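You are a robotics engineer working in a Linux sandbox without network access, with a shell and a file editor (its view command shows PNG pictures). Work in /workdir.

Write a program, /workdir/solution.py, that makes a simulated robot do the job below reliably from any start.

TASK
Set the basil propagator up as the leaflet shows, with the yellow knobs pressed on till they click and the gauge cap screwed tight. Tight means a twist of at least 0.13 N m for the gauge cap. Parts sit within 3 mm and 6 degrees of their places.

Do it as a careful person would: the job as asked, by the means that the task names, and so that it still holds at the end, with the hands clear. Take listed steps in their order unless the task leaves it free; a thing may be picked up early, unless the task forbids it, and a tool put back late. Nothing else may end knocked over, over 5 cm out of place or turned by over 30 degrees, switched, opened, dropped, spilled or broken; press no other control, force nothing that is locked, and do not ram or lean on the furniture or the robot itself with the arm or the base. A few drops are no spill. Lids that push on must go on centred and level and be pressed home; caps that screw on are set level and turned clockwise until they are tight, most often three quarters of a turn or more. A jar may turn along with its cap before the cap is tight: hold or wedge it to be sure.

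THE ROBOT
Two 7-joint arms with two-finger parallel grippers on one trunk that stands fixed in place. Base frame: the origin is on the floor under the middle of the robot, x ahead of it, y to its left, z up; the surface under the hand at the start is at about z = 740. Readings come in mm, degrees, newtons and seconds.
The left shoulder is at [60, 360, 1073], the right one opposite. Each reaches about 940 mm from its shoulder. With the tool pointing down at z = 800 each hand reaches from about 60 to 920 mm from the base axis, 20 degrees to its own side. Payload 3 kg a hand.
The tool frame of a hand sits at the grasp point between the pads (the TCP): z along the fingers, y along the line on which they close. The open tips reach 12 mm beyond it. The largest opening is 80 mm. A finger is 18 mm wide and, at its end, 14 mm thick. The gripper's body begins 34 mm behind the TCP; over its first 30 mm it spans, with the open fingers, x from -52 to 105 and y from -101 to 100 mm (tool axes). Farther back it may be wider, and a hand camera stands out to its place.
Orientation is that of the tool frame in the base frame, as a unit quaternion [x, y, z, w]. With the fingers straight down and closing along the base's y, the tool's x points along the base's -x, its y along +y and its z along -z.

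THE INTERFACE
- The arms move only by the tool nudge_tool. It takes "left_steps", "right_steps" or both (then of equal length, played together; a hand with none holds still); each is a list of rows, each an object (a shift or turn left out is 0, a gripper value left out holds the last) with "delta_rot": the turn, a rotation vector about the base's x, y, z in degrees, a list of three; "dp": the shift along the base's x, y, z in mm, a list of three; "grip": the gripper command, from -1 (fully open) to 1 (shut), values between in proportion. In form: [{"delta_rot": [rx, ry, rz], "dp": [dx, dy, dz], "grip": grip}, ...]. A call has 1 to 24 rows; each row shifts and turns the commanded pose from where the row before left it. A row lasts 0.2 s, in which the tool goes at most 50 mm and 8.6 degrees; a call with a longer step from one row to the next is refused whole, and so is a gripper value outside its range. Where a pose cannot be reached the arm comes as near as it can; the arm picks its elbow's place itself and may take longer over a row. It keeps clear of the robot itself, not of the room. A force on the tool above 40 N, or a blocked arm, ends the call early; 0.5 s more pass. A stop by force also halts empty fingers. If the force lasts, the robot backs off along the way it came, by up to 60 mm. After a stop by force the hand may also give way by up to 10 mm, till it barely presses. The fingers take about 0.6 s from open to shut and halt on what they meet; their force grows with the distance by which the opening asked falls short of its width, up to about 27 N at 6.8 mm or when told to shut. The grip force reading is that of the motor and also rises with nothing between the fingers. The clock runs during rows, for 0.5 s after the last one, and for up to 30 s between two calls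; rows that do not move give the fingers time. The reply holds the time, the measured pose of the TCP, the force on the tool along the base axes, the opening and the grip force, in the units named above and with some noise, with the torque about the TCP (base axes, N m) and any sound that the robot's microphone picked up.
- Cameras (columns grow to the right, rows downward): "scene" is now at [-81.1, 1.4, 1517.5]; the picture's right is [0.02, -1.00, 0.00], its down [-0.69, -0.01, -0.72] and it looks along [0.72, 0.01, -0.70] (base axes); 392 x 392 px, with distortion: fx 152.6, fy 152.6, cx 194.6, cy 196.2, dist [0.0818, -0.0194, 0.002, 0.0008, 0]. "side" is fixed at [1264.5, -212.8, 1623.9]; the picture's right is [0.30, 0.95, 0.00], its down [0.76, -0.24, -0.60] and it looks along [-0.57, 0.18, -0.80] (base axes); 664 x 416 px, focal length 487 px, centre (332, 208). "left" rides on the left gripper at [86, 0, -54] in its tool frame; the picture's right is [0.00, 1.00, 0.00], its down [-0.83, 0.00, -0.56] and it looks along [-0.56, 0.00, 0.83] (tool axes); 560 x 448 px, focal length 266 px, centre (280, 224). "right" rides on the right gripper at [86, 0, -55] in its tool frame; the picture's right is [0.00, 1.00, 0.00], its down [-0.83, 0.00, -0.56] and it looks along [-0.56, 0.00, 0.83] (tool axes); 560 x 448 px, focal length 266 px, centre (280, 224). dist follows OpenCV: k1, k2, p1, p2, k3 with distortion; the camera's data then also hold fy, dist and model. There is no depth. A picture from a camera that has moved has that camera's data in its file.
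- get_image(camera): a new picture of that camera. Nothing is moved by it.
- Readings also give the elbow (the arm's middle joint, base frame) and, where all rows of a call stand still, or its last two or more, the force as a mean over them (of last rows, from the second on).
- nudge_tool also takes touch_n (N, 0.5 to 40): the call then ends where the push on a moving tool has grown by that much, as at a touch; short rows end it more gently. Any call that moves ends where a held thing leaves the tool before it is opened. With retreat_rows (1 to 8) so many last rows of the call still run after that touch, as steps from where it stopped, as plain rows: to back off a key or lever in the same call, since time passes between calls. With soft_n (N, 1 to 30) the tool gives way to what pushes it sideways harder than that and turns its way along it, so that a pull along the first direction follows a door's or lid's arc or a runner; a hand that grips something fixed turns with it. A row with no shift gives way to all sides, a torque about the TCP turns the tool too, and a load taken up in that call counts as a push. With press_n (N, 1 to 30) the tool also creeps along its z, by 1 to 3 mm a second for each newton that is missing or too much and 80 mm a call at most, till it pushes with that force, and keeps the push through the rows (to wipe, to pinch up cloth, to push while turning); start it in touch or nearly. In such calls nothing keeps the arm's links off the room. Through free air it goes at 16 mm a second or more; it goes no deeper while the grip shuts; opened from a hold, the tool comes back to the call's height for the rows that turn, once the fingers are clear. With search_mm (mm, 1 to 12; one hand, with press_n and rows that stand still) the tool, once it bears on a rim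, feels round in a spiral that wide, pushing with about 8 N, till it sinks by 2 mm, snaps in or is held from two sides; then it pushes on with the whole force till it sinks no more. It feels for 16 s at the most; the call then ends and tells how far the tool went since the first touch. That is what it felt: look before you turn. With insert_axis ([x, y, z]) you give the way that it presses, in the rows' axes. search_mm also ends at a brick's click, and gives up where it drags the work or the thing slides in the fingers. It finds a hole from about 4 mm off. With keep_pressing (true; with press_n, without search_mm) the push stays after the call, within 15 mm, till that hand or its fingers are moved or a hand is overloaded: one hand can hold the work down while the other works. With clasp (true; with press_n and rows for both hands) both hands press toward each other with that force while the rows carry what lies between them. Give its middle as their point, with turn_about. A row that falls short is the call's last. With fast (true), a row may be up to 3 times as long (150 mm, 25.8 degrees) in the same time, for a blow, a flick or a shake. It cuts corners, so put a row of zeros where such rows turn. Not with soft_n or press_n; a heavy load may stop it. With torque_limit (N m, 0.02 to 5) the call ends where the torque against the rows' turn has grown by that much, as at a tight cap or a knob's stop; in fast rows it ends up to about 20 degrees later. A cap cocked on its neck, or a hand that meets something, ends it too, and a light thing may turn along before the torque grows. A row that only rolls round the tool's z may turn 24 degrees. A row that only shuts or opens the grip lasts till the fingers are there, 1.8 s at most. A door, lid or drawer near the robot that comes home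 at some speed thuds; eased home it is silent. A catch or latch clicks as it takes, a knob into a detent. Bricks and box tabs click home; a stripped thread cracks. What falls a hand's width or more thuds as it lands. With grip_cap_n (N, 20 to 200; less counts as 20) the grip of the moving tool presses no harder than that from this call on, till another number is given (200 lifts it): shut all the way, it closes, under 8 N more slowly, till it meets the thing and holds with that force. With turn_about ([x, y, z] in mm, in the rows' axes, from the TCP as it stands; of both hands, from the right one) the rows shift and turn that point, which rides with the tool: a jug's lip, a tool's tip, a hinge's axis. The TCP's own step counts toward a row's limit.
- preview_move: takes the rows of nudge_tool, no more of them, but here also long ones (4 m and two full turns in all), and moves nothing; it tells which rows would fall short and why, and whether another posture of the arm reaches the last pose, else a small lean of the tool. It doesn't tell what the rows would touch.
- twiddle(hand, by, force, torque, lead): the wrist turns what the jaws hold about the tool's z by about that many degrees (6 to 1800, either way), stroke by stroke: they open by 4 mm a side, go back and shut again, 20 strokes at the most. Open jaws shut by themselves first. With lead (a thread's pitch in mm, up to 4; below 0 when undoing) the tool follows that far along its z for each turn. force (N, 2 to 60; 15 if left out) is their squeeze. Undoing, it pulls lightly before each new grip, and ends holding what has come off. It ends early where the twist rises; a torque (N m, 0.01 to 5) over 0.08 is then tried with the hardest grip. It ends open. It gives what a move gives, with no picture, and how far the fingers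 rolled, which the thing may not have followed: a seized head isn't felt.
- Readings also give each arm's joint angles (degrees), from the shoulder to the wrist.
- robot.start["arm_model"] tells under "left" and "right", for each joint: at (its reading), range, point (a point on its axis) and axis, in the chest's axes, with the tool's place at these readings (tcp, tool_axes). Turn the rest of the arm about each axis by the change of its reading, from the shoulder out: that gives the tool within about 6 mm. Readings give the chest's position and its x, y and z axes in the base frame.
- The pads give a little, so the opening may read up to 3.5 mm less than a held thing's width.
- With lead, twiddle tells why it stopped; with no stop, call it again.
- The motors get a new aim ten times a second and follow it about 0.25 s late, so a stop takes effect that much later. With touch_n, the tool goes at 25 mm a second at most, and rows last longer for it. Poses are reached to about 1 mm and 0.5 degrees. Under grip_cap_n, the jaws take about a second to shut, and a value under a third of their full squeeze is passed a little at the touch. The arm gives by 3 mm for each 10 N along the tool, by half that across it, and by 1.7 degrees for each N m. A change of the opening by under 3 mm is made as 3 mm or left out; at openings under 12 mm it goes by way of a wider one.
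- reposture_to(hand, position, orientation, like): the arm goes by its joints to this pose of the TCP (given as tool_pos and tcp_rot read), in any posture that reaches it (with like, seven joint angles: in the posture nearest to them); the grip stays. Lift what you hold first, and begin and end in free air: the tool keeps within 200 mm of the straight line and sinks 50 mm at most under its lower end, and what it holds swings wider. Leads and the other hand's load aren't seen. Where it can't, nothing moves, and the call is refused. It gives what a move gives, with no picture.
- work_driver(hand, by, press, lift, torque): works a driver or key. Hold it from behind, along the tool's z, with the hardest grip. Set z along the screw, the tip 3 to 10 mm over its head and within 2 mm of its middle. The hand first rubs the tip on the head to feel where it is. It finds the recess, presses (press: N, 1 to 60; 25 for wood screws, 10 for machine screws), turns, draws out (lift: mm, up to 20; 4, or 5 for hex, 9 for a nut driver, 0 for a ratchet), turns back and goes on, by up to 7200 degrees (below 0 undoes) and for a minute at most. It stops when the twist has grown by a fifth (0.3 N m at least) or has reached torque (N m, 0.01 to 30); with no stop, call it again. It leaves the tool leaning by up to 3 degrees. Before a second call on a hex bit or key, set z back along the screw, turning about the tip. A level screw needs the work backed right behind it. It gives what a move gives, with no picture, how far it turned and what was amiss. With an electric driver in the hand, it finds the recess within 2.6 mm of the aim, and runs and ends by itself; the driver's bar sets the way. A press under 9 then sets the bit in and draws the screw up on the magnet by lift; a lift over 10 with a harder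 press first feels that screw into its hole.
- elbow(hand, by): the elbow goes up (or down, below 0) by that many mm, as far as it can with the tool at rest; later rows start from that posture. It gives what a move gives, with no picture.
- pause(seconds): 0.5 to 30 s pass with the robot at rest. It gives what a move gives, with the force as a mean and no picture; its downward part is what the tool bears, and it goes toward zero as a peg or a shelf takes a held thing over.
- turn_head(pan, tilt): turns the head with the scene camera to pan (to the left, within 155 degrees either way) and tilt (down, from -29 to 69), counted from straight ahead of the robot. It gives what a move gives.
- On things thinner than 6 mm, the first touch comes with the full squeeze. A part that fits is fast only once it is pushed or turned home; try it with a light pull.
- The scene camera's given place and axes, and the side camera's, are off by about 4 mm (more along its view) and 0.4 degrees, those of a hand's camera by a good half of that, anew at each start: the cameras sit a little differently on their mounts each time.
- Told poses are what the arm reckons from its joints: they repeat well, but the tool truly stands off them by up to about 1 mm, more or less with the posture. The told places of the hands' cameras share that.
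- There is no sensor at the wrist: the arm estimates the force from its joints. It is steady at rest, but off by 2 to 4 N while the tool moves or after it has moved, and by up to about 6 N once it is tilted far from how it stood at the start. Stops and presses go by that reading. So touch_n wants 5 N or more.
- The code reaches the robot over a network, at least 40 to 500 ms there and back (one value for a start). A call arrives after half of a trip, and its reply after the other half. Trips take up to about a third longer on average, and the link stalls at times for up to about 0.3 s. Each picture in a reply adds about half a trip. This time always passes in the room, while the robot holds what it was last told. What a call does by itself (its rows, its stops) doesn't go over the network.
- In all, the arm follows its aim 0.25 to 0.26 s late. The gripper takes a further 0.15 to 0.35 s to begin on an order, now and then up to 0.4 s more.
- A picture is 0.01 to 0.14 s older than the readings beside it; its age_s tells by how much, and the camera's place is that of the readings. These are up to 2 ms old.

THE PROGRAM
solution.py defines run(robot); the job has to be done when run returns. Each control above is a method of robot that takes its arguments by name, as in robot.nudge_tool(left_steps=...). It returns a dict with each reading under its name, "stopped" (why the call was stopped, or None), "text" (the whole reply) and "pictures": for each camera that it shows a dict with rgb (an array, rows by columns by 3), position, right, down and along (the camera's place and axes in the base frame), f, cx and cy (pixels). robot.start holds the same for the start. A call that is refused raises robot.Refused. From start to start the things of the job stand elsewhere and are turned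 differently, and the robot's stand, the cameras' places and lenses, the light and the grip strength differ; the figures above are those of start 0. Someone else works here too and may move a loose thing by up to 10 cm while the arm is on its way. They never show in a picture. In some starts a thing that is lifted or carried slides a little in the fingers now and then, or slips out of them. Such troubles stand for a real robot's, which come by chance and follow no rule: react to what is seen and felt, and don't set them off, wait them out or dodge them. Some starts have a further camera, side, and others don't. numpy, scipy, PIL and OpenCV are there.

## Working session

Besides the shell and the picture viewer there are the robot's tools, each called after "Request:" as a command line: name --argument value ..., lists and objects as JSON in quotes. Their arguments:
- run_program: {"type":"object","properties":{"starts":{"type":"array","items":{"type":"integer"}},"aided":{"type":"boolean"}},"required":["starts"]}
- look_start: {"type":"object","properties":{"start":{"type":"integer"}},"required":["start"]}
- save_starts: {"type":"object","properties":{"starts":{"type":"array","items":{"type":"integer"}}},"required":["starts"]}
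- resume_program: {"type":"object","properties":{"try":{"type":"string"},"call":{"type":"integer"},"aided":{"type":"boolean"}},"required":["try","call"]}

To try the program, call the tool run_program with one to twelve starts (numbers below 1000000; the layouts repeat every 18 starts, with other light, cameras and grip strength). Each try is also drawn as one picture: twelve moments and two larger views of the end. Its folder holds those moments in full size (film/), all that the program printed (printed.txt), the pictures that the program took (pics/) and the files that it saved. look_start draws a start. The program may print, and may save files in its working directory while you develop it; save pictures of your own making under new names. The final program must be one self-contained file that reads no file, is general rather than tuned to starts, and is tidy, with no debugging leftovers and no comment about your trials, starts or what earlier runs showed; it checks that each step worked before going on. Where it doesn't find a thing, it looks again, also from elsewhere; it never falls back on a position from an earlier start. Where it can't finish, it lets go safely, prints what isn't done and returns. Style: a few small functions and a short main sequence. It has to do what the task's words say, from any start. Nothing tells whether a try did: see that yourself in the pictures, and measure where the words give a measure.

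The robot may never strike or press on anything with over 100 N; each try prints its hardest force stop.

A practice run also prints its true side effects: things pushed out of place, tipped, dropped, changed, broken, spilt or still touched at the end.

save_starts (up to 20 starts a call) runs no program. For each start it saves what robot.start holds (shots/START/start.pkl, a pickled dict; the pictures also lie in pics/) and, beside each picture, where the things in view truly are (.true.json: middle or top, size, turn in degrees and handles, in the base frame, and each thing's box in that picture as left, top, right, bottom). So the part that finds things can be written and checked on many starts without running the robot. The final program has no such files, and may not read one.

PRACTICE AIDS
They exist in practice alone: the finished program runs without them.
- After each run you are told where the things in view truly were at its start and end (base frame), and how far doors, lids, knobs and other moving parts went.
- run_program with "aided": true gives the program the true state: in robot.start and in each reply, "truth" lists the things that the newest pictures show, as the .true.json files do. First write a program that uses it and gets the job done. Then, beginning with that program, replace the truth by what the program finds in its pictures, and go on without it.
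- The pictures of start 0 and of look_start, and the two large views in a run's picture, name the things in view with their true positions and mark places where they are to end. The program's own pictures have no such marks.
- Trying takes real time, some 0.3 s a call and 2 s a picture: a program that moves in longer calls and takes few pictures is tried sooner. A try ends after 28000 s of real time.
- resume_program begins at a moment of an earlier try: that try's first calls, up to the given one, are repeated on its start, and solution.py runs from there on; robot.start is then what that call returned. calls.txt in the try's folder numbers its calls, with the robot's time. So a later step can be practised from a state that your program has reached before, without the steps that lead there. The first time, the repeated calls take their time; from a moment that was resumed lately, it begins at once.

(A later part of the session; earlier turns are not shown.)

```bash
cd /workdir; sed -n 261,500p src/e_job.py; cat src/f_steps.py src/z_dev.py
```

```text
    let_go(hand)
    return examine(job, hand, part, spot) or search(job, hand, part)


def tip_up(job, hand, pose):
    """Stand up the seedling whose top has been raised, by an arc over its foot; from the deck it goes back to its tray."""
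    lift, shift = swivel(pose)
    hand.run(hand.rows([(hand.tcp + share * shift + 3 * np.sin(2.8 * share) * UP, hand.axes) for share in np.linspace(0.1, 1, 10)]))
    foot = placed((0, 0, SWIVEL), pose) + lift + shift - (SWIVEL - 1.5) * UP
    if job.floor(foot) > TRAY:
        hand.hold(SEEDLING, pose_at(*foot))
        return put_down(job, hand)
    let_go(hand)
    return examine(job, hand, SEEDLING, foot) or search(job, hand, SEEDLING)


def plan_shove(job, hand, thing, ignored=()):
    tray, things = job.trays[hand.side], job.obstacles(thing, *ignored)
    ways = [turn(z=tray[3] + heading)[:, 0] for heading in range(0, 360, 30) if job.floor(thing.pose) == TRAY]
    plans = sorted((plan for way in ways for plan in shoves(hand, thing, way, things, tray)), reverse=True)[:20]
    return next((p for p in plans if hand.reaches(p.stroke[0], p.pick_yaw, p.lean)), Plan())


def shove(job, hand, thing):
    """Push a part that the fingers cannot get round to where they can, and see how it comes to rest."""
    plan = plan_shove(job, hand, thing)
    job.loose.remove(thing)
    require(plan.gap > 0, f'the {thing.part.name} cannot be reached')
    start, shift = plan.stroke[0], plan.stroke[-1] - plan.stroke[0]
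    log('SHOVE', round(plan.merit, 1), start, shift, plan.pick_yaw, plan.lean)
    hand.open_to(0)
    hand.travel(start + 70 * UP, plan.pick_yaw, plan.lean)
    require(hand.lower(start, 8) < 5, f'the fingers do not get behind the {thing.part.name}')
    hand.move(hand.tcp + shift, step=5, touch_n=9)
    hand.go(hand.tcp - 4 * shift / np.linalg.norm(shift))
    hand.go(np.r_[hand.tcp[:2], TRAVEL])
    hand.open_to(60)
    return examine(job, hand, thing.part, middle(thing.part, thing.pose) + shift) or search(job, hand, thing.part)


def free_hand(job, hand):
    with suppress(Trouble):
        if hand.load:
            put_down(job, hand)
    let_go(hand)


def attempt(step, job, hand, *args):
    """Try a step; where it fails, put down what the hand holds, lift the hand clear and return None."""
    try:
        return step(job, hand, *args)
    except Trouble as trouble:
        print(f'Trouble: {trouble}.')
        log('TROUBLE', trouble, hand.reading['clock'])
        free_hand(job, hand)
        return None


def plan_pick(job, hand, thing, target, ignored=()):
    things = job.obstacles(thing, *ignored)
    if upright(thing.pose):
        return plan_transfer(hand, thing.part, thing.pose, target, things)
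    return plan_rescue(hand, thing.part, thing.pose, things)


def in_the_way(job, hand, thing, seat, plan):
    """The loose parts that keep the hand from getting at a part, and the poses (TCP, axes, opening) that they block."""
    others = [t for t in job.loose if t is not thing and not (t.part is thing.part and upright(t.pose) and upright(thing.pose))]
    free = plan_pick(job, hand, thing, seat, others) if plan.gap < 4 or plan.lean > 18 and upright(thing.pose) else plan
    poses = [(grasp_point(thing.part, thing.pose, free.axes), free.axes, hold_on(thing.part, thing.pose)[1] + 9)]
    if free.gap < -3:
        plan, free = plan_shove(job, hand, thing), plan_shove(job, hand, thing, others)
        poses = [(tcp, free.axes, 0) for tcp in free.stroke] if free.gap > 0 else []
    return [t for t in others if free.merit > plan.merit + 2 and blocks(poses, obstacle_points([t], t.pose), 7)], poses


def fetch(job, hand, part, seat):
    """Take the handiest loose part of a kind; returns the heading with which to fit it.

    Parts in the way are put aside; one that has fallen or gives a shallow grip is put down and taken anew."""
    for _ in range(8):
        plans = {t: plan_pick(job, hand, t, seat) for t in job.loose if t.part is part}
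        require(plans, f'no {part.name} is to be found')
        wanted = max(plans, key=lambda t: (job.floor(t.pose), plans[t]))
        others, poses = in_the_way(job, hand, wanted, seat, plans[wanted])
        plans = {t: plan_pick(job, hand, t, t.pose) for t in others} or {wanted: plans[wanted]}
        thing = max(plans, key=plans.get)
        plan = plans[thing]
        log('FETCH', thing.part.name, np.array([plan.lean, plan.pick_yaw, plan.place_yaw, plan.gap]), thing.pose, dump(job, hand))
        if plan.gap < -3:
            shove(job, hand, thing)
        elif pick(job, hand, thing, plan) and thing is wanted and upright(thing.pose):
            return plan.place_yaw
        elif thing.part is SEEDLING and not upright(thing.pose):
            tip_up(job, hand, thing.pose)
        else:
            put_down(job, hand, () if thing is wanted else poses)
    raise Trouble(f'the {part.name} gives no good grip')


# ---------------------------------------------------------------- fitting a part to the deck

def line_up(job, hand, offset):
    """Look at the held part and its seat from two heights; returns where its foot is to go."""
    part, views = hand.held.part, []
    for height in (50, 15):
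        hand.go(job.seat(offset)[:3] + (ENTRY[part] + height) * UP - hand.axes @ hand.load[1], step=20)
        views.append(hand.check_load().without([hand.held]))
    follow_deck(job, views)
    seat = job.seat(offset)
    if part is KNOB:
        seat, _ = fit(views, STUD, seat, [1, 1, 0, 0, 0, 0], 4)
    elif part in (SEEDLING, DOME):
        pot, _ = fit(views, POT_RIM, job.seat((*offset[:2], -28)), [1, 1, 1, 0, 0, 0], 4)
        seat[:2] = (seat[:2] + pot[:2]) / 2
    return seat[:3]


def insert(job, hand, offset):
    """Lower the held part to its seat; where it stands up on an edge, try again a little to the side."""
    part = hand.held.part
    for aside in (0, 0, 1.5, -1.5, 3, -3):
        goal = line_up(job, hand, offset) - hand.axes @ hand.load[1] + aside * turn(z=hand.yaw)[:, 0]
        hand.settle(goal + (ENTRY[part] + 3) * UP)
        short = hand.lower(goal - 2 * UP * (part in (KNOB, CAP)))
        log('short', hand.tcp - goal)
        if short < (7 if part in (KNOB, CAP) else 4):
            return
    raise Trouble(f'the {part.name} does not go into its place')


def bring(job, hand, part, offset):
    yaw = fetch(job, hand, part, job.seat(offset))
    above = job.seat(offset)[:3] + (ENTRY[part] + 50) * UP
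    carry(job, hand, above - tool_axes(yaw, hand.lean) @ hand.load[1], yaw, hand.lean)
    insert(job, hand, offset)
    if part is KNOB:
        for force in (15, 22, 30):
            if not hand.heard('snap', 'click'):
                hand.press(force, [{}] * 8)
        hand.press(4, [{}] * 6)
    let_go(hand)


def at_deck(step, job, hand, *args):
    """Do a step at the propagator; where it fails, look for the propagator from farther off and do it again."""
    try:
        return step(job, hand, *args)
    except Trouble as trouble:
        print(f'Trouble: {trouble}.')
        log('TROUBLE', trouble, hand.reading['clock'])
    let_go(hand)
    x, y, _, yaw = job.deck[:4]
    pose = detect([hand.look_from((x - 130, y, 1060))], DECK, RIM, around(job.deck, 130))[0][0]
    job.deck = pose_at(*pose[:3], yaw + wrap(pose[3] - yaw, 180))
    return step(job, hand, *args)


def view_seat(job, hand, part, offset):
    hand.travel(np.r_[job.seat(offset)[:2], TRAVEL], hand.yaw, np.clip(hand.lean, -18, 28))
    view = hand.look()
    follow_deck(job, [view.without([Thing(part, job.seat(offset))])])
    return view


def seated(job, hand, part, offset):
    """The pose of the part that stands at or next to a seat, if there is one."""
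    view = at_deck(view_seat, job, hand, part, offset)
    seat = job.seat(offset)
    if part is SEEDLING:
        leaves = view.project(placed(np.vstack([ring(r, z) for r in (5, 10) for z in (62, 67)]), seat))
        return seat if np.mean(sample(view.shade('green') / view.level, leaves) > 0.2) > 0.3 else None
    pose, match = fit([view], {POT: POT_RIM, FLOAT: FLOAT_HEAD}.get(part, part), seat, SHIFT, 8)
    return pose if match > (0.7 if part is POT else 0.45) else None


def press_home(job, hand, offset):
    """Push on the top of a knob that has not clicked yet."""
    for _ in range(3):
        if not hand.heard('snap', 'click'):
            log('push on top')
            hand.open_to(0)
            follow_deck(job, [hand.look()])
            top = job.seat(offset)[:3] + 15 * UP - hand.axes @ [9 * np.sign(hand.lean), 0, 12]
            hand.settle(top + 12 * UP)
            hand.move(top - 16 * UP, step=2, touch_n=36)
            let_go(hand)
    require(hand.heard('snap', 'click'), 'a knob does not click')


def grip_cap(job, hand, depth):
    """Put the open, upright hand round the cap that stands on the neck."""
    hand.open_to(CAP.width + 12)
    hand.go(np.r_[job.deck[:2], hand.tcp[2]], hand.heading(job.deck) + 30, 0.0)
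    follow_deck(job, [hand.look().without([Thing(CAP, job.seat(SEATS[CAP][0]))])])
    hand.settle(grasp_point(CAP, job.seat(SEATS[CAP][0]), FINGERS_DOWN) - depth * UP)


def screw_tight(job, hand, offset):
    """Run the cap down its thread, then tighten it while pressing on it, so that the tank cannot turn along."""
    grip_cap(job, hand, 0)
    hand.note(hand.robot.twiddle(hand=hand.side, by=1080, force=15, torque=0.08, lead=3))
    log(hand.reading['text'].split('tilt')[-1][15:].replace('\n', '|'))
    stops = []
    while stops[-2:] != [True, True]:
        require(len(stops) < 12, 'the gauge cap does not get tight')
        grip_cap(job, hand, 6)
        hand.open_to(0)
        hand.press(14, [{}] * 5, keep_pressing=True)
        stops.append('torque' in (hand.press(14, [{'delta_rot': [0, 0, -1.5]}] * 24, torque_limit=0.35) or ''))
        log('twist', stops[-1], hand.bearing()[0] - hand.yaw)
    let_go(hand)
    pose, match = fit([hand.look()], CAP, job.seat(offset) - pose_at(0, 0, 4), [0.5, 0.5, 4, 0, 0, 0])
    require(match > 0.45 and pose[2] < job.seat(offset)[2] - 2, 'the gauge cap has not gone down its thread')


def install(job, hand, part, offset):
    """Bring a part to its seat, till it is seen to stand there, and fasten it."""
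    log('INSTALL', part.name, offset)
    hand.sounds = ''
    for _ in range(5):
        attempt(bring, job, hand, part, offset)
        pose = seated(job, hand, part, offset)
        if pose is not None and apart(pose, job.seat(offset)) < (2.6 if part in (POT, DOME) else 5):
            break
        log('NOT SEATED', pose)
        recount(job, hand, [] if pose is None else [Thing(part, pose)])
    else:
        raise Trouble(f'the {part.name} could not be brought to its place')
    if part in (KNOB, CAP):
        at_deck(press_home if part is KNOB else screw_tight, job, hand, offset)
    job.fitted.append((part, offset))


# ---------------------------------------------------------------- the steps

def slide_tank(job, hand, tank, goal):
    """Take the tank by a long wall and slide it over the table to a pose."""
    options = []
    for side, end, flip in product((90, -90), (90, -90), (90, -90)):
        normal, middle = tank[3] + side, hand.heading(tank)
        swing, yaw = wrap(goal[3] + end - normal), middle + 45 + wrap(normal + flip - middle - 45)
        wall = tank[:3] + turn(z=normal) @ TANK_WALL
        twist = max(abs(y - middle - 20) for y in (yaw, yaw + swing))
        stretch = max(0, 15 - hand.spare_reach(wall + 60 * UP, tool_axes(yaw, 0)))
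        options.append((twist + abs(swing) + 20 * stretch, normal, swing, yaw))
    _, normal, swing, yaw = min(options)
    wall = tank[:3] + turn(z=normal) @ TANK_WALL
    hand.open_to(36)
    hand.travel(wall + 60 * UP, yaw, 0.0)
    pose, match = fit([hand.look()], TANK, tank, FLAT, 10)
    require(match > 0.3 and apart(pose, tank) < 10, 'the tank is not where it was seen')
    require(not hand.move(wall, step=15, touch_n=10), 'the fingers do not get round the wall of the tank')
    hand.open_to(0)
    require(1 < hand.opening < 6, 'the fingers did not close on the wall of the tank')
    shares = np.linspace(0, 1, int(max(abs(swing) / 3, apart(tank, goal) / 8)) + 3)[1:]
    hand.run(hand.rows([(tank[:3] + s * (goal - tank)[:3] + turn(z=normal + s * swing) @ TANK_WALL + 0.5 * UP,
                         tool_axes(yaw + s * swing, 0)) for s in shares]))
    hand.yaw = hand.bearing()[0]
    hand.open_to(20)
    let_go(hand)


def place_tank(job, hand):
    """Bring the tank between the trays, where both arms reach all over it; returns its pose."""
    tray = job.trays['left']
    for _ in range(5):
        views = survey(hand)
        take_stock(job, hand, views)
        tank, match = detect([views[0], hand.look_from((540, -80, 1020), 0, 5)], TANK, TABLE, (520, 940, -240, 160))[0]
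        near = min([tray[0] - 82] + [t.pose[0] + 28 for t in job.loose if t.part is POT])
        goal = pose_at(max(near, tray[0] - 135), tray[1] - 288, TABLE, 90)
        if match > 0.4 and apart(tank, goal) < 12 and abs(wrap(tank[3] - goal[3], 180)) < 6:
            hand.retire()
            return tank
        if match > 0.4:
            attempt(slide_tank, job, hand, tank, goal)
    raise Trouble('the tank could not be brought to its place')


def find_deck(views):
    """The deck's pose; it may lie on its tray, on the tank or aslant on either."""
    area = (540, 900, -160, 440)
    best = fit(views, DECK, detect(views[:1], DECK, TRAY, area)[0][0], FREE)
    if best[1] < 0.55:
        starts = [pose + [0, 0, 0, 0, *tips] for z in (755, 780, 805) for pose in candidates(views[:1], DECK, z, area, 2)
                  for tips in product((-15, 0, 15), repeat=2)]
        rough = sorted((fit(views, DECK, pose, [20, 20, 20, 10, 10, 10], 20) for pose in starts), key=lambda f: -f[1])
        best = max((fit(views, DECK, pose, [9, 9, 9, 5, 5, 5], 12) for pose, _ in rough[:6]), key=lambda f: f[1])
    require(best[1] > 0.3, 'the deck is not to be found')
    return best[0]


def take_deck(job, hand, deck):
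    """Grip the deck by its neck, with the tool in line with the neck."""
    yaw = lean = 0.0
    if tilt_of(deck) > 3:
        away = np.degrees(np.arctan2(deck[4], -deck[5]))
        yaw = wrap(away + 40, 180) - 40
        lean = tilt_of(deck) * np.cos(np.radians(yaw - away))
    neck = -tool_axes(yaw, lean)[:, 2]
    hand.open_to(50)
    hand.travel(deck[:3] + 90 * neck, yaw, lean, height=max(TRAVEL, deck[2] + 130))
    deck, match = fit([hand.look()], DECK, deck, FREE, 10)
    require(match > 0.5, 'the deck is not where it was seen')
    point = placed((0, 0, DECK.grasp + 12), deck)
    hand.settle(point + 25 * neck)
    hand.lower(point, 10)
    grip(hand, DECK, deck)
    hand.check_load()


def fit_deck(job, hand, deck):
    """Set the deck on the studs of the tank; one that does not lie flat is first put back on its tray."""
    if tilt_of(deck) > 2 or deck[2] > TRAY + 9:
        take_deck(job, hand, deck)
        return put_down(job, hand)
    if not hand.mount.any():
        deck = calibrate(hand, pose_at(*deck[:2], TRAY, deck[3]))
    hand.retire()
    tank = place_tank(job, job.right)
    tank, match = fit(circle_over(hand, tank, 190, (30, -70)), TANK, tank, [6, 6, 0, 3, 0, 0], 10)
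    require(match > 0.3, 'the tank is not where it was seen')
    take_deck(job, hand, deck)
    seat = pose_at(*tank[:2], RIM, tank[3])
    set_deck(hand, seat)
    deck, match = fit([hand.look()], DECK, seat, FREE)
    require(match > 0.5 and abs(deck[2] - RIM) < 2.5 and tilt_of(deck) < 1 and apart(deck, seat) < 5, 'the deck is not down on its studs')
    job.deck = pose_at(*deck[:2], RIM, deck[3])


def mount_deck(job):
    hand = job.left
    for _ in range(7):
        views = survey(hand)
        deck = find_deck(views)
        if not job.trays:
            yaw = wrap(deck[3] + 90, 180)
            job.trays['left'] = pose_at(*(deck[:3] + turn(z=yaw) @ (58, 0, 0))[:2], TRAY, yaw)
            take_stock(job, hand, views)
            job.fixed = [Thing(HOLDER, t.pose) for t in job.loose if t.part is FLOAT]
        attempt(fit_deck, job, hand, deck)
        if job.deck is not None:
            return
    raise Trouble('the deck could not be set on the tank')


def fit_parts(job, hand):
    """Fit this hand's parts, kind after kind, the farthest seat first."""
    job.deck = at_deck(lambda *_: calibrate(hand, job.deck, job.on_deck()), job, hand)
    take_stock(job, hand, survey(hand))
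    for part in STOCK[hand.side]:
        for offset in sorted(SEATS[part], key=lambda o: -apart(job.seat(o), hand.shoulder)):
            install(job, hand, part, offset)
    hand.retire()


def give_up(job, trouble):
    """Let go safely and tell what is left to do."""
    for hand in (job.left, job.right):
        with suppress(Trouble):
            free_hand(job, hand)
            hand.retire()
    left = ['the deck'] * (job.deck is None) + [f'{len(job.missing(part))} x {part.name}' for part in SEATS if job.missing(part)]
    print(f'Stopped: {trouble}. Not fitted: {", ".join(left)}.')


def run(robot):
    job = Job(robot)
    try:
        mount_deck(job)
        fit_parts(job, job.left)
        fit_parts(job, job.right)
        print('The propagator is set up.')
    except (Trouble, robot.Refused) as trouble:
        give_up(job, trouble)
# ---------------------------------------------------------------- dev only
import pickle as _pk, time as _time
np.set_printoptions(precision=1, suppress=True, linewidth=200)
_LOG = open('log.txt', 'w', buffering=1)
_N = [0, 0]
_T0, CAP_MIN = _time.time(), 60
def log(*a):
    print(*a, file=_LOG)
_D = [0]
def dump(job, hand):
    _D[0] += 1
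    _pk.dump(dict(loose=[(t.part.name, t.pose) for t in job.loose], fixed=[t.pose for t in job.fixed], fitted=[(p.name, o) for p, o in job.fitted], deck=job.deck,
                  trays=job.trays, side=hand.side, reading={k: v for k, v in hand.reading.items() if k.startswith(('left_', 'right_'))}), open(f'job{_D[0]:03d}.pkl', 'wb'))
    return f'job{_D[0]:03d}'
_look = Hand.look
def _look2(self):
    v = _look(self)
    _N[0] += 1
    v.n = _N[0]
    v.drawn = []
    pic = {k: x for k, x in v.picture.items()}
    ok, pic['rgb'] = cv2.imencode('.png', pic['rgb'])
    _pk.dump(dict(pic=pic, tcp=self.tcp, axes=self.axes, opening=self.opening, mount=self.mount.copy(), side=self.side), open(f'v{v.n:03d}.pkl', 'wb'))
    log(f'  look {v.n} {self.side} tcp {self.tcp} yaw {self.yaw:.0f} lean {self.lean:.0f} w {self.opening}')
    return v
Hand.look = _look2
_fit, _detect = fit, detect
_quiet = [False]
_FITS = open('fits.pkl', 'wb')
def fit(views, part, pose, slack, *a, **k):
    r = _fit(views, part, pose, slack, *a, **k)
    if not _quiet[0]:
        log(f'  fit {part.name} v{[v.n for v in views]} -> {r[0]} d {r[0]-pose} m {r[1]:.2f}', views[0].mount.round(2).tolist() if 'mount_slack' in k else '')
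        _pk.dump(([v.n for v in views], part.name, pose, r[0], r[1], views[0].mount.copy()), _FITS); _FITS.flush()
    return r
def detect(views, part, *a, **k):
    _quiet[0] = True
    r = _detect(views, part, *a, **k)
    _quiet[0] = False
    log(f'  detect {part.name} v{[v.n for v in views]}', [(p[:4].round().tolist(), round(m, 2)) for p, m in r[:6]])
    return r
_locate = locate
def locate(views, part, *a, **k):
    _quiet[0] = True
    r = _locate(views, part, *a, **k)
    _quiet[0] = False
    log(f'  locate {part.name} v{[v.n for v in views]} floor {a[1]}', r[0], round(r[1], 2), '' if r[0] is None else f'tilt {tilt_of(r[0]):.0f} low {lowest(part, r[0]):.1f}')
    if r[0] is not None:
        _pk.dump(([v.n for v in views], part.name, r[0], r[0], r[1], views[0].mount.copy()), _FITS); _FITS.flush()
    return r
class _Robot:
    def __init__(s, r):
        s._r = r; s.start = r.start; s.Refused = r.Refused; s.n = 0
    def __getattr__(s, name):
        f = getattr(s._r, name)
        def g(*a, **k):
            s.n += 1
            if _time.time() - _T0 > CAP_MIN * 60:
                raise TimeoutError('practice time is up')
            rep = f(*a, **k)
            if name == 'get_image':
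                if 'truth' in rep:
                    _pk.dump(rep['truth'], open(f't{_N[0]+1:03d}.pkl', 'wb'))
                return rep
            if name == 'preview_move': return rep
            if name == 'pause' and k.get('seconds') == 0.6: return rep
            h = k.get('hand') or ('left' if 'left_steps' in k else 'right')
            rows = k.get(h + '_steps', [])
            o = {x: y for x, y in k.items() if not x.endswith('_steps') and x != 'hand'}
            extra = [l for l in rep['text'].split('\n') if not any(l.startswith(x) for x in ('left', 'right', 'clock', 'chest', 'head', 'stops so far'))]
            log(f"#{s.n} {rep.get('clock')} {name[:5]} {h[0]} n{len(rows)} {o or ''} {rep.get(h+'_tool_pos')} F {rep.get(h+'_force')} Tz {rep.get(h+'_torque')[2]} w {rep.get(h+'_gripper_width')}" + (f" J {[round(x) for x in rep[h+'_joint angles']]}" if abs(rep[h+'_joint angles'][4]) > 110 or rep[h+'_joint angles'][5] < 0 else ''), '|'.join(extra)[:400])
            return rep
        return g
_run = run
def run(robot):
    try:
        _run(_Robot(robot))
    except Exception:
        import traceback
        log(traceback.format_exc()); print('CRASH', traceback.format_exc().splitlines()[-1][:200])
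        for c in ('scene', 'left', 'right'): robot.get_image(camera=c)
```

```bash
cd /workdir; cat x/e13.py; cat lg2.sh; ls runs | tail -12; cat tr3.py; cat dv.py
```

```text
# practice harness: lays seedlings down on purpose and tips them up again
CAP_MIN = 32
_rng = np.random.default_rng()
_P = dict(g=41, d=0)
_hold_on, _grasp_point = hold_on, grasp_point
def hold_on(part, pose):
    g, w = _hold_on(part, pose)
    return (_P['g'], w) if part is SEEDLING and not upright(pose) else (g, w)
def grasp_point(part, pose, axes):
    return _grasp_point(part, pose, axes) - UP * _P['d'] * (part is SEEDLING and not upright(pose))
def _truth(hand, what):
    r = hand.robot.get_image(camera=hand.side)
    t = [x for x in r.get('truth', []) if 'basil' in x['name'] and 'centre' in x]
    if t:
        x = min(t, key=lambda x: np.linalg.norm(np.array(x['centre']) - hand.tcp))
        log('TRUTH', what, x['name'], x['centre'], 'tilt', x.get('tilt'), 'size', x['size'], x.get('foot_top_z'))
_tip_up, _let_go, _on = tip_up, let_go, [False]
def tip_up(job, hand, pose):
    _truth(hand, 'a_raised'); _on[0] = True
    try:
        return _tip_up(job, hand, pose)
    finally:
        _on[0] = False
def let_go(hand):
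    if _on[0]: _truth(hand, 'b_arced')
    _let_go(hand)
    if _on[0]: _truth(hand, 'd_up')
    _on[0] = False
def _exercise(job, hand):
    ts = [t for t in job.loose if t.part is SEEDLING]
    t = min(ts, key=lambda t: (upright(t.pose), -getattr(t, 'used', 0) + _rng.random(), ))
    if upright(t.pose):
        t = ts[_rng.integers(len(ts))] if _rng.random() < 0.3 else ts[-1]
        plan = plan_pick(job, hand, t, t.pose)
        if not upright(t.pose) or plan.gap < 2 or plan.lean: return
        pick(job, hand, t, plan)
        for _ in range(30):
            spot = placed((_rng.uniform(-90, 50), _rng.uniform(55, 85), 0), job.trays['right'])
            if all(apart(spot, x.pose) > 70 for x in job.loose): break
        else:
            return put_down(job, hand)
        yaw = _rng.uniform(-80, 100)
        carry(job, hand, spot + 1.0 * UP - tool_axes(yaw, 0) @ hand.load[1], yaw, 0.0)
        hand.load = None
        way = turn(z=yaw)[:, 0] * _rng.choice([-1, 1])
        hand.go(hand.tcp + 15 * way - 2 * UP, step=5); hand.go(hand.tcp + 22 * way - 8 * UP, step=5)
        let_go(hand)
        if not (examine(job, hand, SEEDLING, spot + 40 * way) or search(job, hand, SEEDLING)): return
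        t = job.loose[-1]
    if upright(t.pose): return log('STILL UP')
    _P.update(g=_rng.choice([39, 41, 44]), d=_rng.choice([0, 3]))
    plan = plan_pick(job, hand, t, job.deck)
    log('FETCH', t.part.name, np.array([plan.lean, plan.pick_yaw, plan.place_yaw, plan.gap]), t.pose, dump(job, hand))
    log('PARAM', _P['g'], _P['d'])
    if plan.gap < 0:
        others, poses = in_the_way(job, hand, t, job.deck, plan)
        if not others: return shove(job, hand, t)
        pick(job, hand, others[0], plan_pick(job, hand, others[0], others[0].pose))
        return put_down(job, hand, poses)
    pick(job, hand, t, plan)
    tip_up(job, hand, t.pose)
def fit_parts(job, hand):
    if hand is job.left:
        return hand.retire()
    job.deck = calibrate(hand, job.deck, job.on_deck())
    take_stock(job, hand, survey(hand))
    for offset in sorted(SEATS[POT], key=lambda o: -apart(job.seat(o), hand.shoulder)):
        install(job, hand, POT, offset)
    for _ in range(60):
        attempt(_exercise, job, hand)
        if job.wanting(SEEDLING) > 0: recount(job, hand, [])
#!/bin/sh
# lg2.sh run first_line count [w]: high-level log
grep -n -E '^(INSTALL|DROP|TROUBLE|FETCH|PUT|held|GAVE|NOT SEATED|cramped|pinch|in hand|  locate|preview.*(short|cannot)|Traceback|#.*(limit|blocked|heard))' runs/$1*/log.txt | awk -F: -v a=$2 '$1>=a' | head -$3 | sed -e 's/  */ /g' -e 's/\[ /[/g' -e 's/ \]/]/g' -e 's/ 0\. 0\. 0\.\]/]/' -e 's/\([0-9]\.[0-9][0-9]\)[0-9]*/\1/g' | cut -c1-${4:-150}
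030_start256
030_start257
030_start258
030_start259
031_start260
031_start261
031_start262
031_start263
031_start264
031_start265
031_start266
031_start267
import sys,glob,re,math,collections
st=collections.defaultdict(list)
for f in sorted(glob.glob(f'runs/{sys.argv[1]}*/log.txt')):
    row=[]; pin=[]; P='-'; outs=[]
    for i,l in enumerate(open(f),1):
        if l.startswith('FETCH'): pl=float(l.split('[')[1].split()[0]); row=[]; pin=[]; t0=[float(x) for x in l.split('[')[2].split(']')[0].split()]
        if l.startswith('PARAM'): P='/'.join(l.split()[1:])
        if l.startswith('pinch'): pin.append(l.split()[3])
        if l.startswith('cramped'): cr=float(l.split()[3])
        if l.startswith('TRUTH'):
            m=re.match(r"TRUTH (\S+) .*?\[(.*?)\] tilt (\S+) size .*?\] \[(.*?)\]",l)
            row.append(int(m[3]))
            if m[1][0]=='d':
                st[P].append((row[0],row[1],row[2]))
                outs.append(f"{i}:{P} l{pl:.0f} n{len(pin)} w{pin[-1]} {row[0]}>{row[1]}>{row[2]}")
    print(f.split('/')[1][9:],' | '.join(outs))
for P in sorted(st): print(P,len(st[P]),'ok',sum(r[2]<5 for r in st[P]),'a',sorted(r[0] for r in st[P]),'b',sorted(r[1] for r in st[P]))
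import glob,pickle,sys,os
from core import *
import core
np.set_printoptions(precision=1,suppress=True,linewidth=170)
def rundir(r): return sorted(glob.glob(f'runs/{r}*'))[0] if not os.path.isdir(str(r)) else r
def view(r,n,mount=None):
    d=pickle.load(open(f'{rundir(r)}/v{n:03d}.pkl','rb'))
    p=dict(d['pic']); p['rgb']=cv2.imdecode(p['rgb'],1)
    v=View(p,d['tcp'],d['axes'],d['opening'],d['mount'] if mount is None else mount); v.d=d; v.n=n
    return v
def fits(r):
    f=open(f'{rundir(r)}/fits.pkl','rb'); out=[]
    while True:
        try: out.append(pickle.load(f))
        except EOFError: return out
def truth(r,n):
    return pickle.load(open(f'{rundir(r)}/t{n:03d}.pkl','rb'))
PARTS={x.name:x for k,x in list(vars(core).items())[::-1] if isinstance(x,Part)}; PARTS['pot rim']=POT_RIM
def draw(view,items,s=2,gain=0.8):
    im=cv2.resize((255*(view.picture['rgb'][:,:,::-1]/255.)**gain).astype(np.uint8),None,fx=s,fy=s,interpolation=cv2.INTER_CUBIC)
    for part,pose in items:
        P,N,E,W=find_edges(view,part,pose,2)
        for q,e,w in zip(view.project(placed(P,pose)),E,W):
            ok=w>0.5 and np.linalg.norm(q-e)<1
            cv2.circle(im,tuple(np.int32((q+.5)*s)),1,(0,255,0) if ok else (0,0,255),-1)
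    im=im[::-1,::-1].copy()
    cv2.putText(im,str(getattr(view,'n','')),(5,25),0,0.8,(0,0,255),2)
    return im
def sheet(ims,cols=2,out='v/m.png'):
    ims=list(ims)
    while len(ims)%cols: ims.append(ims[0]*0)
    cv2.imwrite(out,np.vstack([np.hstack(ims[i:i+cols]) for i in range(0,len(ims),cols)]))
if __name__=='__main__':
    r=sys.argv[1]; cols=int(sys.argv[2]); s=float(sys.argv[3]); F=fits(r); ims=[]
    for a in sys.argv[4:]:
        n=int(a.rstrip('r')); mine=[f for f in F if n in f[0]]
        last={}
        for f in mine: last[(f[1],tuple((f[3][:2]/20).round()))]=f
        v=view(r,n,mine[-1][5] if mine else None)
        ims.append(draw(v,[] if a.endswith('r') else [(PARTS[f[1]],f[3]) for f in last.values() if f[1] in PARTS],s))
    sheet(ims,cols)
```

```bash
cd /workdir; for s in 260 261 262 263 264 265 266 267; do echo $s $(grep -c 'STILL UP' runs/031_start$s/log.txt) $(grep -c '^PARAM' runs/031_start$s/log.txt) $(grep -c '^TROUBLE' runs/031_start$s/log.txt); done; ./lg2.sh 031_start261 1 140 130 | grep -v 'in hand' | tail -90
```

```text
260 15 0 1
261 12 0 1
262 7 14 11
263 6 0 1
264 8 0 0
265 12 7 7
266 26 0 0
267 18 0 0
317:held 47.6 15.7
362:cramped False short 1.08
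364:held 31.5 1.6
366:pinch 0 0.9 34.3
370:held 31.5 2.2
372:pinch 0 1.0 34.3
376:held 33.5 0.4
378:pinch 0 0.8 33.3
403: locate seedling v[47, 48, 49, 50] floor 744.0 [751.9 -347.2 743.8 0. -0.1 -0.1] 0.89 tilt 0 low 744.3
416:cramped False short 0.46
418:held 28.6 16.1
420:pinch 0 0.9 33.0
445: locate seedling v[54, 55, 56, 57] floor 744.0 [655.7 -367.4 743.6 0. -0.3 0.] 0.88 tilt 0 low 744.1
458:cramped False short -0.67
460:held 33.3 0.7
462:pinch 0 0.9 33.0
487: locate seedling v[61, 62, 63, 64] floor 744.0 [679.4 -344.9 744.1] 0.89 tilt 0 low 744.6
500:cramped False short -0.25
502:held 33.3 0.5
504:pinch 0 0.9 33.3
529: locate seedling v[68, 69, 70, 71] floor 744.0 [697.2 -350.8 744.2 0. -0.1 0.1] 0.88 tilt 0 low 744.7
545:cramped False short -0.33
547:held 33.3 0.2
549:pinch 0 0.9 33.3
574: locate seedling v[75, 76, 77, 78] floor 744.0 [696.5 -307.9 744.1 0. -0. -0.] 0.89 tilt 0 low 744.6
587:cramped False short -0.92
589:held 33.5 0.4
591:pinch 0 0.9 33.5
616: locate seedling v[82, 83, 84, 85] floor 744.0 [669.4 -356.6 744. 0. -0.2 -0.] 0.87 tilt 0 low 744.5
630:cramped False short 0.44
632:held 33.8 0.1
634:pinch 0 0.9 33.8
638:held 33.8 0.1
640:pinch 0 1.0 33.8
644:held 33.8 0.1
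646:pinch 0 0.8 33.8
650:held 32.8 0.7
652:pinch 0 1.1 32.8
677: locate seedling v[89, 90, 91, 92] floor 744.0 [636.7 -313.7 744.1 0. -0.1 -0.1] 0.9 tilt 0 low 744.6
690:cramped False short -0.50
692:held 33.0 0.2
694:pinch 0 0.9 33.0
719: locate seedling v[96, 97, 98, 99] floor 744.0 [737.4 -336.7 743.7 0. -0. 0.1] 0.89 tilt 0 low 744.2
732:cramped False short -0.16
734:held 33.3 0.0
736:pinch 0 0.9 33.3
761: locate seedling v[103, 104, 105, 106] floor 744.0 [633.6 -313.7 744. 0. -0. 0.] 0.9 tilt 0 low 744.5
774:cramped False short -0.06
776:held 33.3 0.6
778:pinch 0 0.9 33.3
788:PUT 35.4 [630.8 -312.9 794.4] 34.47 -3.0 [629.7 -315.3 744.]
793:held at [629.4 -315.5 768.1 34.9 0. -0.1] 0.08 short 0.70
805: locate seedling v[110, 111, 112, 113] floor 744.0 [629.9 -314.8 744. 0. -0.1 0.] 0.9 tilt 0 low 744.4
817:cramped False short 0.37
819:held 33.3 0.2
821:pinch 0 0.9 33.3
846: locate seedling v[117, 118, 119, 120] floor 744.0 [687.9 -322.9 743.9 0. 0. 0.1] 0.94 tilt 0 low 744.4
861:cramped False short 0.09
863:held 33.3 0.5
865:pinch 0 0.9 33.3
893: locate seedling v[124, 125, 126, 127] floor 744.0 [714.3 -294.2 745. 0. -0.1 -1.4] 0.55 tilt 1 low 745.1
906:cramped False short -0.58
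908:held 33.0 0.1
910:pinch 0 0.9 33.0
922:held 33.0 0.1
924:pinch 0 1.0 33.0
936:held 33.0 0.0
938:pinch 0 0.8 33.0
950:held 33.0 0.2
952:pinch 0 1.1 33.0
964:held 33.0 0.0
966:pinch 0.7 0.9 33.0
970:held 32.0 0.2
972:pinch 0.7 1.0 32.0
984:held 33.0 0.0
986:pinch 0.7 0.8 33.0
990:held 32.0 0.0
992:pinch 0.7 1.1 32.0
1004:held 32.0 0.0
1006:pinch 1.4 0.9 32.0
1018:held 32.0 0.0
1020:pinch 1.4 1.0 32.0
1032:held 32.0 0.0
1034:pinch 1.4 0.8 32.0
1046:held 32.0 0.0
1048:pinch 1.4 1.1 32.0
1060:held 31.2 0.0
1062:pinch 2.1 0.9 31.2
1074:held 31.2 0.0
1076:pinch 2.1 1.0 31.2
```

```bash
cd /workdir; sed -n 860,935p runs/031_start261/log.txt | cut -c1-190; python3 dv.py 031_start261 3 1 124 125 126 127 128 129 130 131 132
```

```text
#631 1180.7 nudge r n9 {'touch_n': 6} [688.1, -322.2, 797.1] F [0.6, 1.4, 1.0] Tz 0.0 w 44.2 
cramped False short 0.09806957144337503
#632 1182.2 nudge r n1  [688.0, -322.3, 797.2] F [0.6, 1.7, 1.2] Tz 0.0 w 33.3 
held 33.3 0.5
#633 1184.0 nudge r n5  [688.0, -322.3, 797.2] F [0.6, 1.6, 1.2] Tz -0.01 w 33.3 
pinch 0 0.9 33.3
#634 1185.0 nudge r n1  [687.4, -322.7, 806.4] F [0.9, 0.9, -0.1] Tz -0.09 w 33.3 
  look 123 right tcp [ 687.5 -322.2  806.7] yaw 3 lean 0 w 33.3
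  fit seedling v[123] -> [ 685.7 -323.5  757.3    2.7    0.2   -1. ] d [-1.1 -0.9 -0.9  0.   0.1 -1.4] m 0.68 
  fit seedling v[123] -> [ 686.9 -323.5  754.7    2.7    0.4   -2.7] d [ 0.1 -0.9  1.4  0.   0.3 -3.2] m 0.84 
  fit seedling v[123] -> [ 687.  -323.5  754.5    2.7    0.3   -2.5] d [ 0.2 -0.8  5.3  0.   0.2 -3. ] m 0.84 
  fit seedling v[123] -> [ 687.  -323.4  747.1    2.7    0.3   -1.2] d [ 0.3 -0.8  1.9  0.   0.2 -1.7] m 0.52 
  fit seedling v[123] -> [ 687.2 -323.3  743.6    2.7    0.3   -0.7] d [ 0.4 -0.7  2.4  0.   0.2 -1.1] m 0.48 
in hand [-0.2 -0.9 -1.3] [ 0.2 -3. ] 0.84
#637 1188.6 nudge r n4  [687.4, -322.9, 896.5] F [0.9, 0.4, 0.4] Tz -0.08 w 33.3 
#638 1191.8 nudge r n12  [652.5, -316.6, 895.8] F [0.7, 0.0, 0.5] Tz -0.03 w 33.3 
#639 1193.4 nudge r n4  [653.7, -315.3, 807.5] F [-0.5, -0.6, 20.5] Tz 0.04 w 33.3 
#640 1194.5 nudge r n1  [653.1, -315.4, 799.3] F [-0.8, 0.9, 21.8] Tz -0.15 w 33.0 
#641 1196.4 nudge r n5  [659.7, -305.0, 796.0] F [-1.7, -4.1, 20.4] Tz -0.3 w 33.0 
#642 1197.4 nudge r n1  [660.6, -302.9, 796.2] F [-1.8, -5.3, 18.1] Tz -0.32 w 33.3 
#643 1199.8 nudge r n8  [672.1, -283.2, 790.9] F [-2.2, -3.8, 23.6] Tz -0.25 w 33.3 
#644 1202.4 nudge r n1  [673.4, -283.0, 796.0] F [-0.7, 0.1, 5.0] Tz -0.1 w 43.9 
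#645 1205.2 nudge r n10  [669.6, -282.0, 895.5] F [2.2, 0.7, 0.4] Tz -0.07 w 44.2 
#646 1206.5 nudge r n2  [673.5, -282.8, 909.6] F [2.8, 0.5, 0.0] Tz -0.12 w 44.2 
#647 1210.5 nudge r n16  [642.9, -275.9, 910.1] F [0.9, 0.5, 0.7] Tz 0.0 w 44.2 
  look 124 right tcp [ 643.  -276.1  910. ] yaw -13 lean 10 w 44.2
#650 1216.3 nudge r n15  [668.5, -252.3, 909.5] F [1.8, 1.6, 1.7] Tz -0.12 w 44.2 
  look 125 right tcp [ 668.5 -252.3  909.6] yaw -83 lean 10 w 44.2
#653 1223.9 nudge r n24  [658.3, -302.5, 910.2] F [1.0, 1.4, 1.9] Tz -0.08 w 44.2 
#654 1225.9 nudge r n6  [656.5, -307.6, 909.5] F [-0.9, 1.0, 0.9] Tz -0.08 w 44.2 
  look 126 right tcp [ 656.4 -307.6  909.5] yaw 57 lean 10 w 44.2
#657 1231.6 nudge r n15  [690.9, -306.0, 910.1] F [1.4, 1.1, 1.1] Tz -0.07 w 44.2 
  look 127 right tcp [ 691.  -306.4  910.1] yaw 127 lean 10 w 44.2
  locate seedling v[124, 125, 126, 127] floor 744.0 [ 714.3 -294.2  745.     0.    -0.1   -1.4] 0.55 tilt 1 low 745.1
STILL UP
#660 1236.7 nudge r n1  [691.0, -306.4, 910.1] F [1.2, 0.4, 1.3] Tz -0.1 w 44.2 
#661 1240.7 nudge r n16  [714.7, -293.9, 910.0] F [1.8, 0.2, -0.3] Tz -0.17 w 44.2 
  look 128 right tcp [ 714.7 -294.   910. ] yaw 56 lean 0 w 44.2
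  fit seedling v[128] -> [ 713.5 -294.5  745.     0.     0.     0. ] d [-0.7 -0.3  0.   0.   0.   0. ] m 0.45 
#664 1247.4 nudge r n20  [713.5, -294.0, 909.9] F [2.0, 1.0, 0.5] Tz -0.08 w 44.2 
#665 1248.8 nudge r n2  [713.1, -294.5, 862.8] F [1.0, 0.4, 1.7] Tz -0.03 w 44.2 
  look 129 right tcp [ 713.2 -294.8  863. ] yaw -34 lean 0 w 44.2
  fit seedling v[128, 129] -> [ 713.9 -293.9  744.2    0.     0.     0. ] d [ 0.4  0.6 -0.8  0.   0.   0. ] m 0.46 
  fit seedling v[129] -> [ 713.8 -293.8  744.2    0.     0.     0. ] d [-0.1  0.1  0.   0.   0.   0. ] m 0.41 
#668 1252.6 nudge r n5  [713.7, -293.6, 838.5] F [1.9, -0.1, 1.7] Tz 0.01 w 44.2 
#669 1255.5 nudge r n9 {'touch_n': 6} [713.8, -293.8, 796.6] F [0.5, 1.2, 1.1] Tz -0.14 w 44.2 
cramped False short -0.5861328116452569
#670 1256.8 nudge r n1  [714.0, -293.7, 797.0] F [0.8, 0.8, 0.9] Tz -0.07 w 33.0 
held 33.0 0.1
#671 1258.6 nudge r n5  [714.0, -293.7, 797.0] F [0.8, 0.7, 0.9] Tz -0.07 w 33.0 
pinch 0 0.9 33.0
#672 1259.7 nudge r n1  [714.2, -293.9, 807.1] F [0.7, 1.1, 1.4] Tz -0.06 w 33.0 
  look 130 right tcp [ 714.2 -293.6  807.1] yaw -34 lean 0 w 33.0
  fit seedling v[130] -> [ 713.  -292.9  753.5  -34.7   -0.6   -4.2] d [-1.3  1.1 -5.8  0.  -0.6 -4.1] m 0.37 
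  fit seedling v[130] -> [ 713.2 -293.3  746.9  -34.7   -1.8   -4.4] d [-1.1  0.7 -7.4  0.  -1.7 -4.2] m 0.60 
  fit seedling v[130] -> [ 713.5 -293.4  746.4  -34.7   -1.8   -4.4] d [-0.9  0.5 -3.9  0.  -1.8 -4.3] m 0.61 
  fit seedling v[130] -> [ 713.6 -293.6  746.   -34.7   -1.6   -4.3] d [-0.7  0.4 -0.3  0.  -1.6 -4.2] m 0.60 
  fit seedling v[130] -> [ 713.9 -293.7  745.3  -34.7   -1.4   -4. ] d [-0.4  0.3  3.   0.  -1.4 -3.9] m 0.56 
in hand [ 1.  -0.   7.9] [-1.8 -4.3] 0.61
#675 1263.1 nudge r n1  [714.3, -293.6, 807.1] F [0.7, 1.2, 1.4] Tz -0.05 w 43.2 
#676 1264.2 nudge r n1  [713.2, -293.7, 795.7] F [0.5, 1.8, 1.0] Tz -0.03 w 43.2 
#677 1265.4 nudge r n1  [713.3, -293.5, 796.0] F [0.3, 1.3, 0.6] Tz -0.08 w 33.0 
held 33.0 0.1
#678 1267.2 nudge r n5  [713.3, -293.5, 796.0] F [0.3, 1.3, 0.6] Tz -0.06 w 33.0 
pinch 0 1.0 33.0
#679 1268.3 nudge r n1  [713.0, -293.5, 806.4] F [0.6, 1.1, 1.3] Tz -0.01 w 33.0 
  look 131 right tcp [ 713.2 -293.5  806.5] yaw -34 lean 0 w 33.0
  fit seedling v[131] -> [ 712.3 -292.6  755.4  -34.3   -0.5   -3.1] d [-1.3  1.3 -4.2  0.  -0.5 -3.1] m 0.34 
  fit seedling v[131] -> [ 712.8 -292.8  747.7  -34.3   -1.3   -4. ] d [-0.8  1.1 -6.9  0.  -1.3 -4. ] m 0.63 
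  fit seedling v[131] -> [ 713.1 -293.   747.   -34.3   -1.4   -3.8] d [-0.5  0.9 -3.6  0.  -1.4 -3.8] m 0.61 
  fit seedling v[131] -> [ 713.3 -293.1  746.6  -34.3   -1.4   -4.1] d [-0.3  0.7 -0.   0.  -1.4 -4.1] m 0.59 
  fit seedling v[131] -> [ 713.5 -293.3  746.   -34.3   -1.3   -3.7] d [-0.1  0.6  3.4  0.  -1.3 -3.7] m 0.57 
in hand [1.3 0.4 6.9] [-1.3 -4. ] 0.63
#682 1271.5 nudge r n1  [713.3, -293.5, 806.6] F [0.3, 1.2, 1.0] Tz -0.03 w 43.2 
#683 1272.5 nudge r n1  [714.0, -294.1, 796.1] F [0.3, 0.1, 2.0] Tz -0.07 w 43.2 
#684 1273.8 nudge r n1  [714.1, -294.1, 796.1] F [0.3, 0.0, 1.9] Tz -0.06 w 33.0 
```

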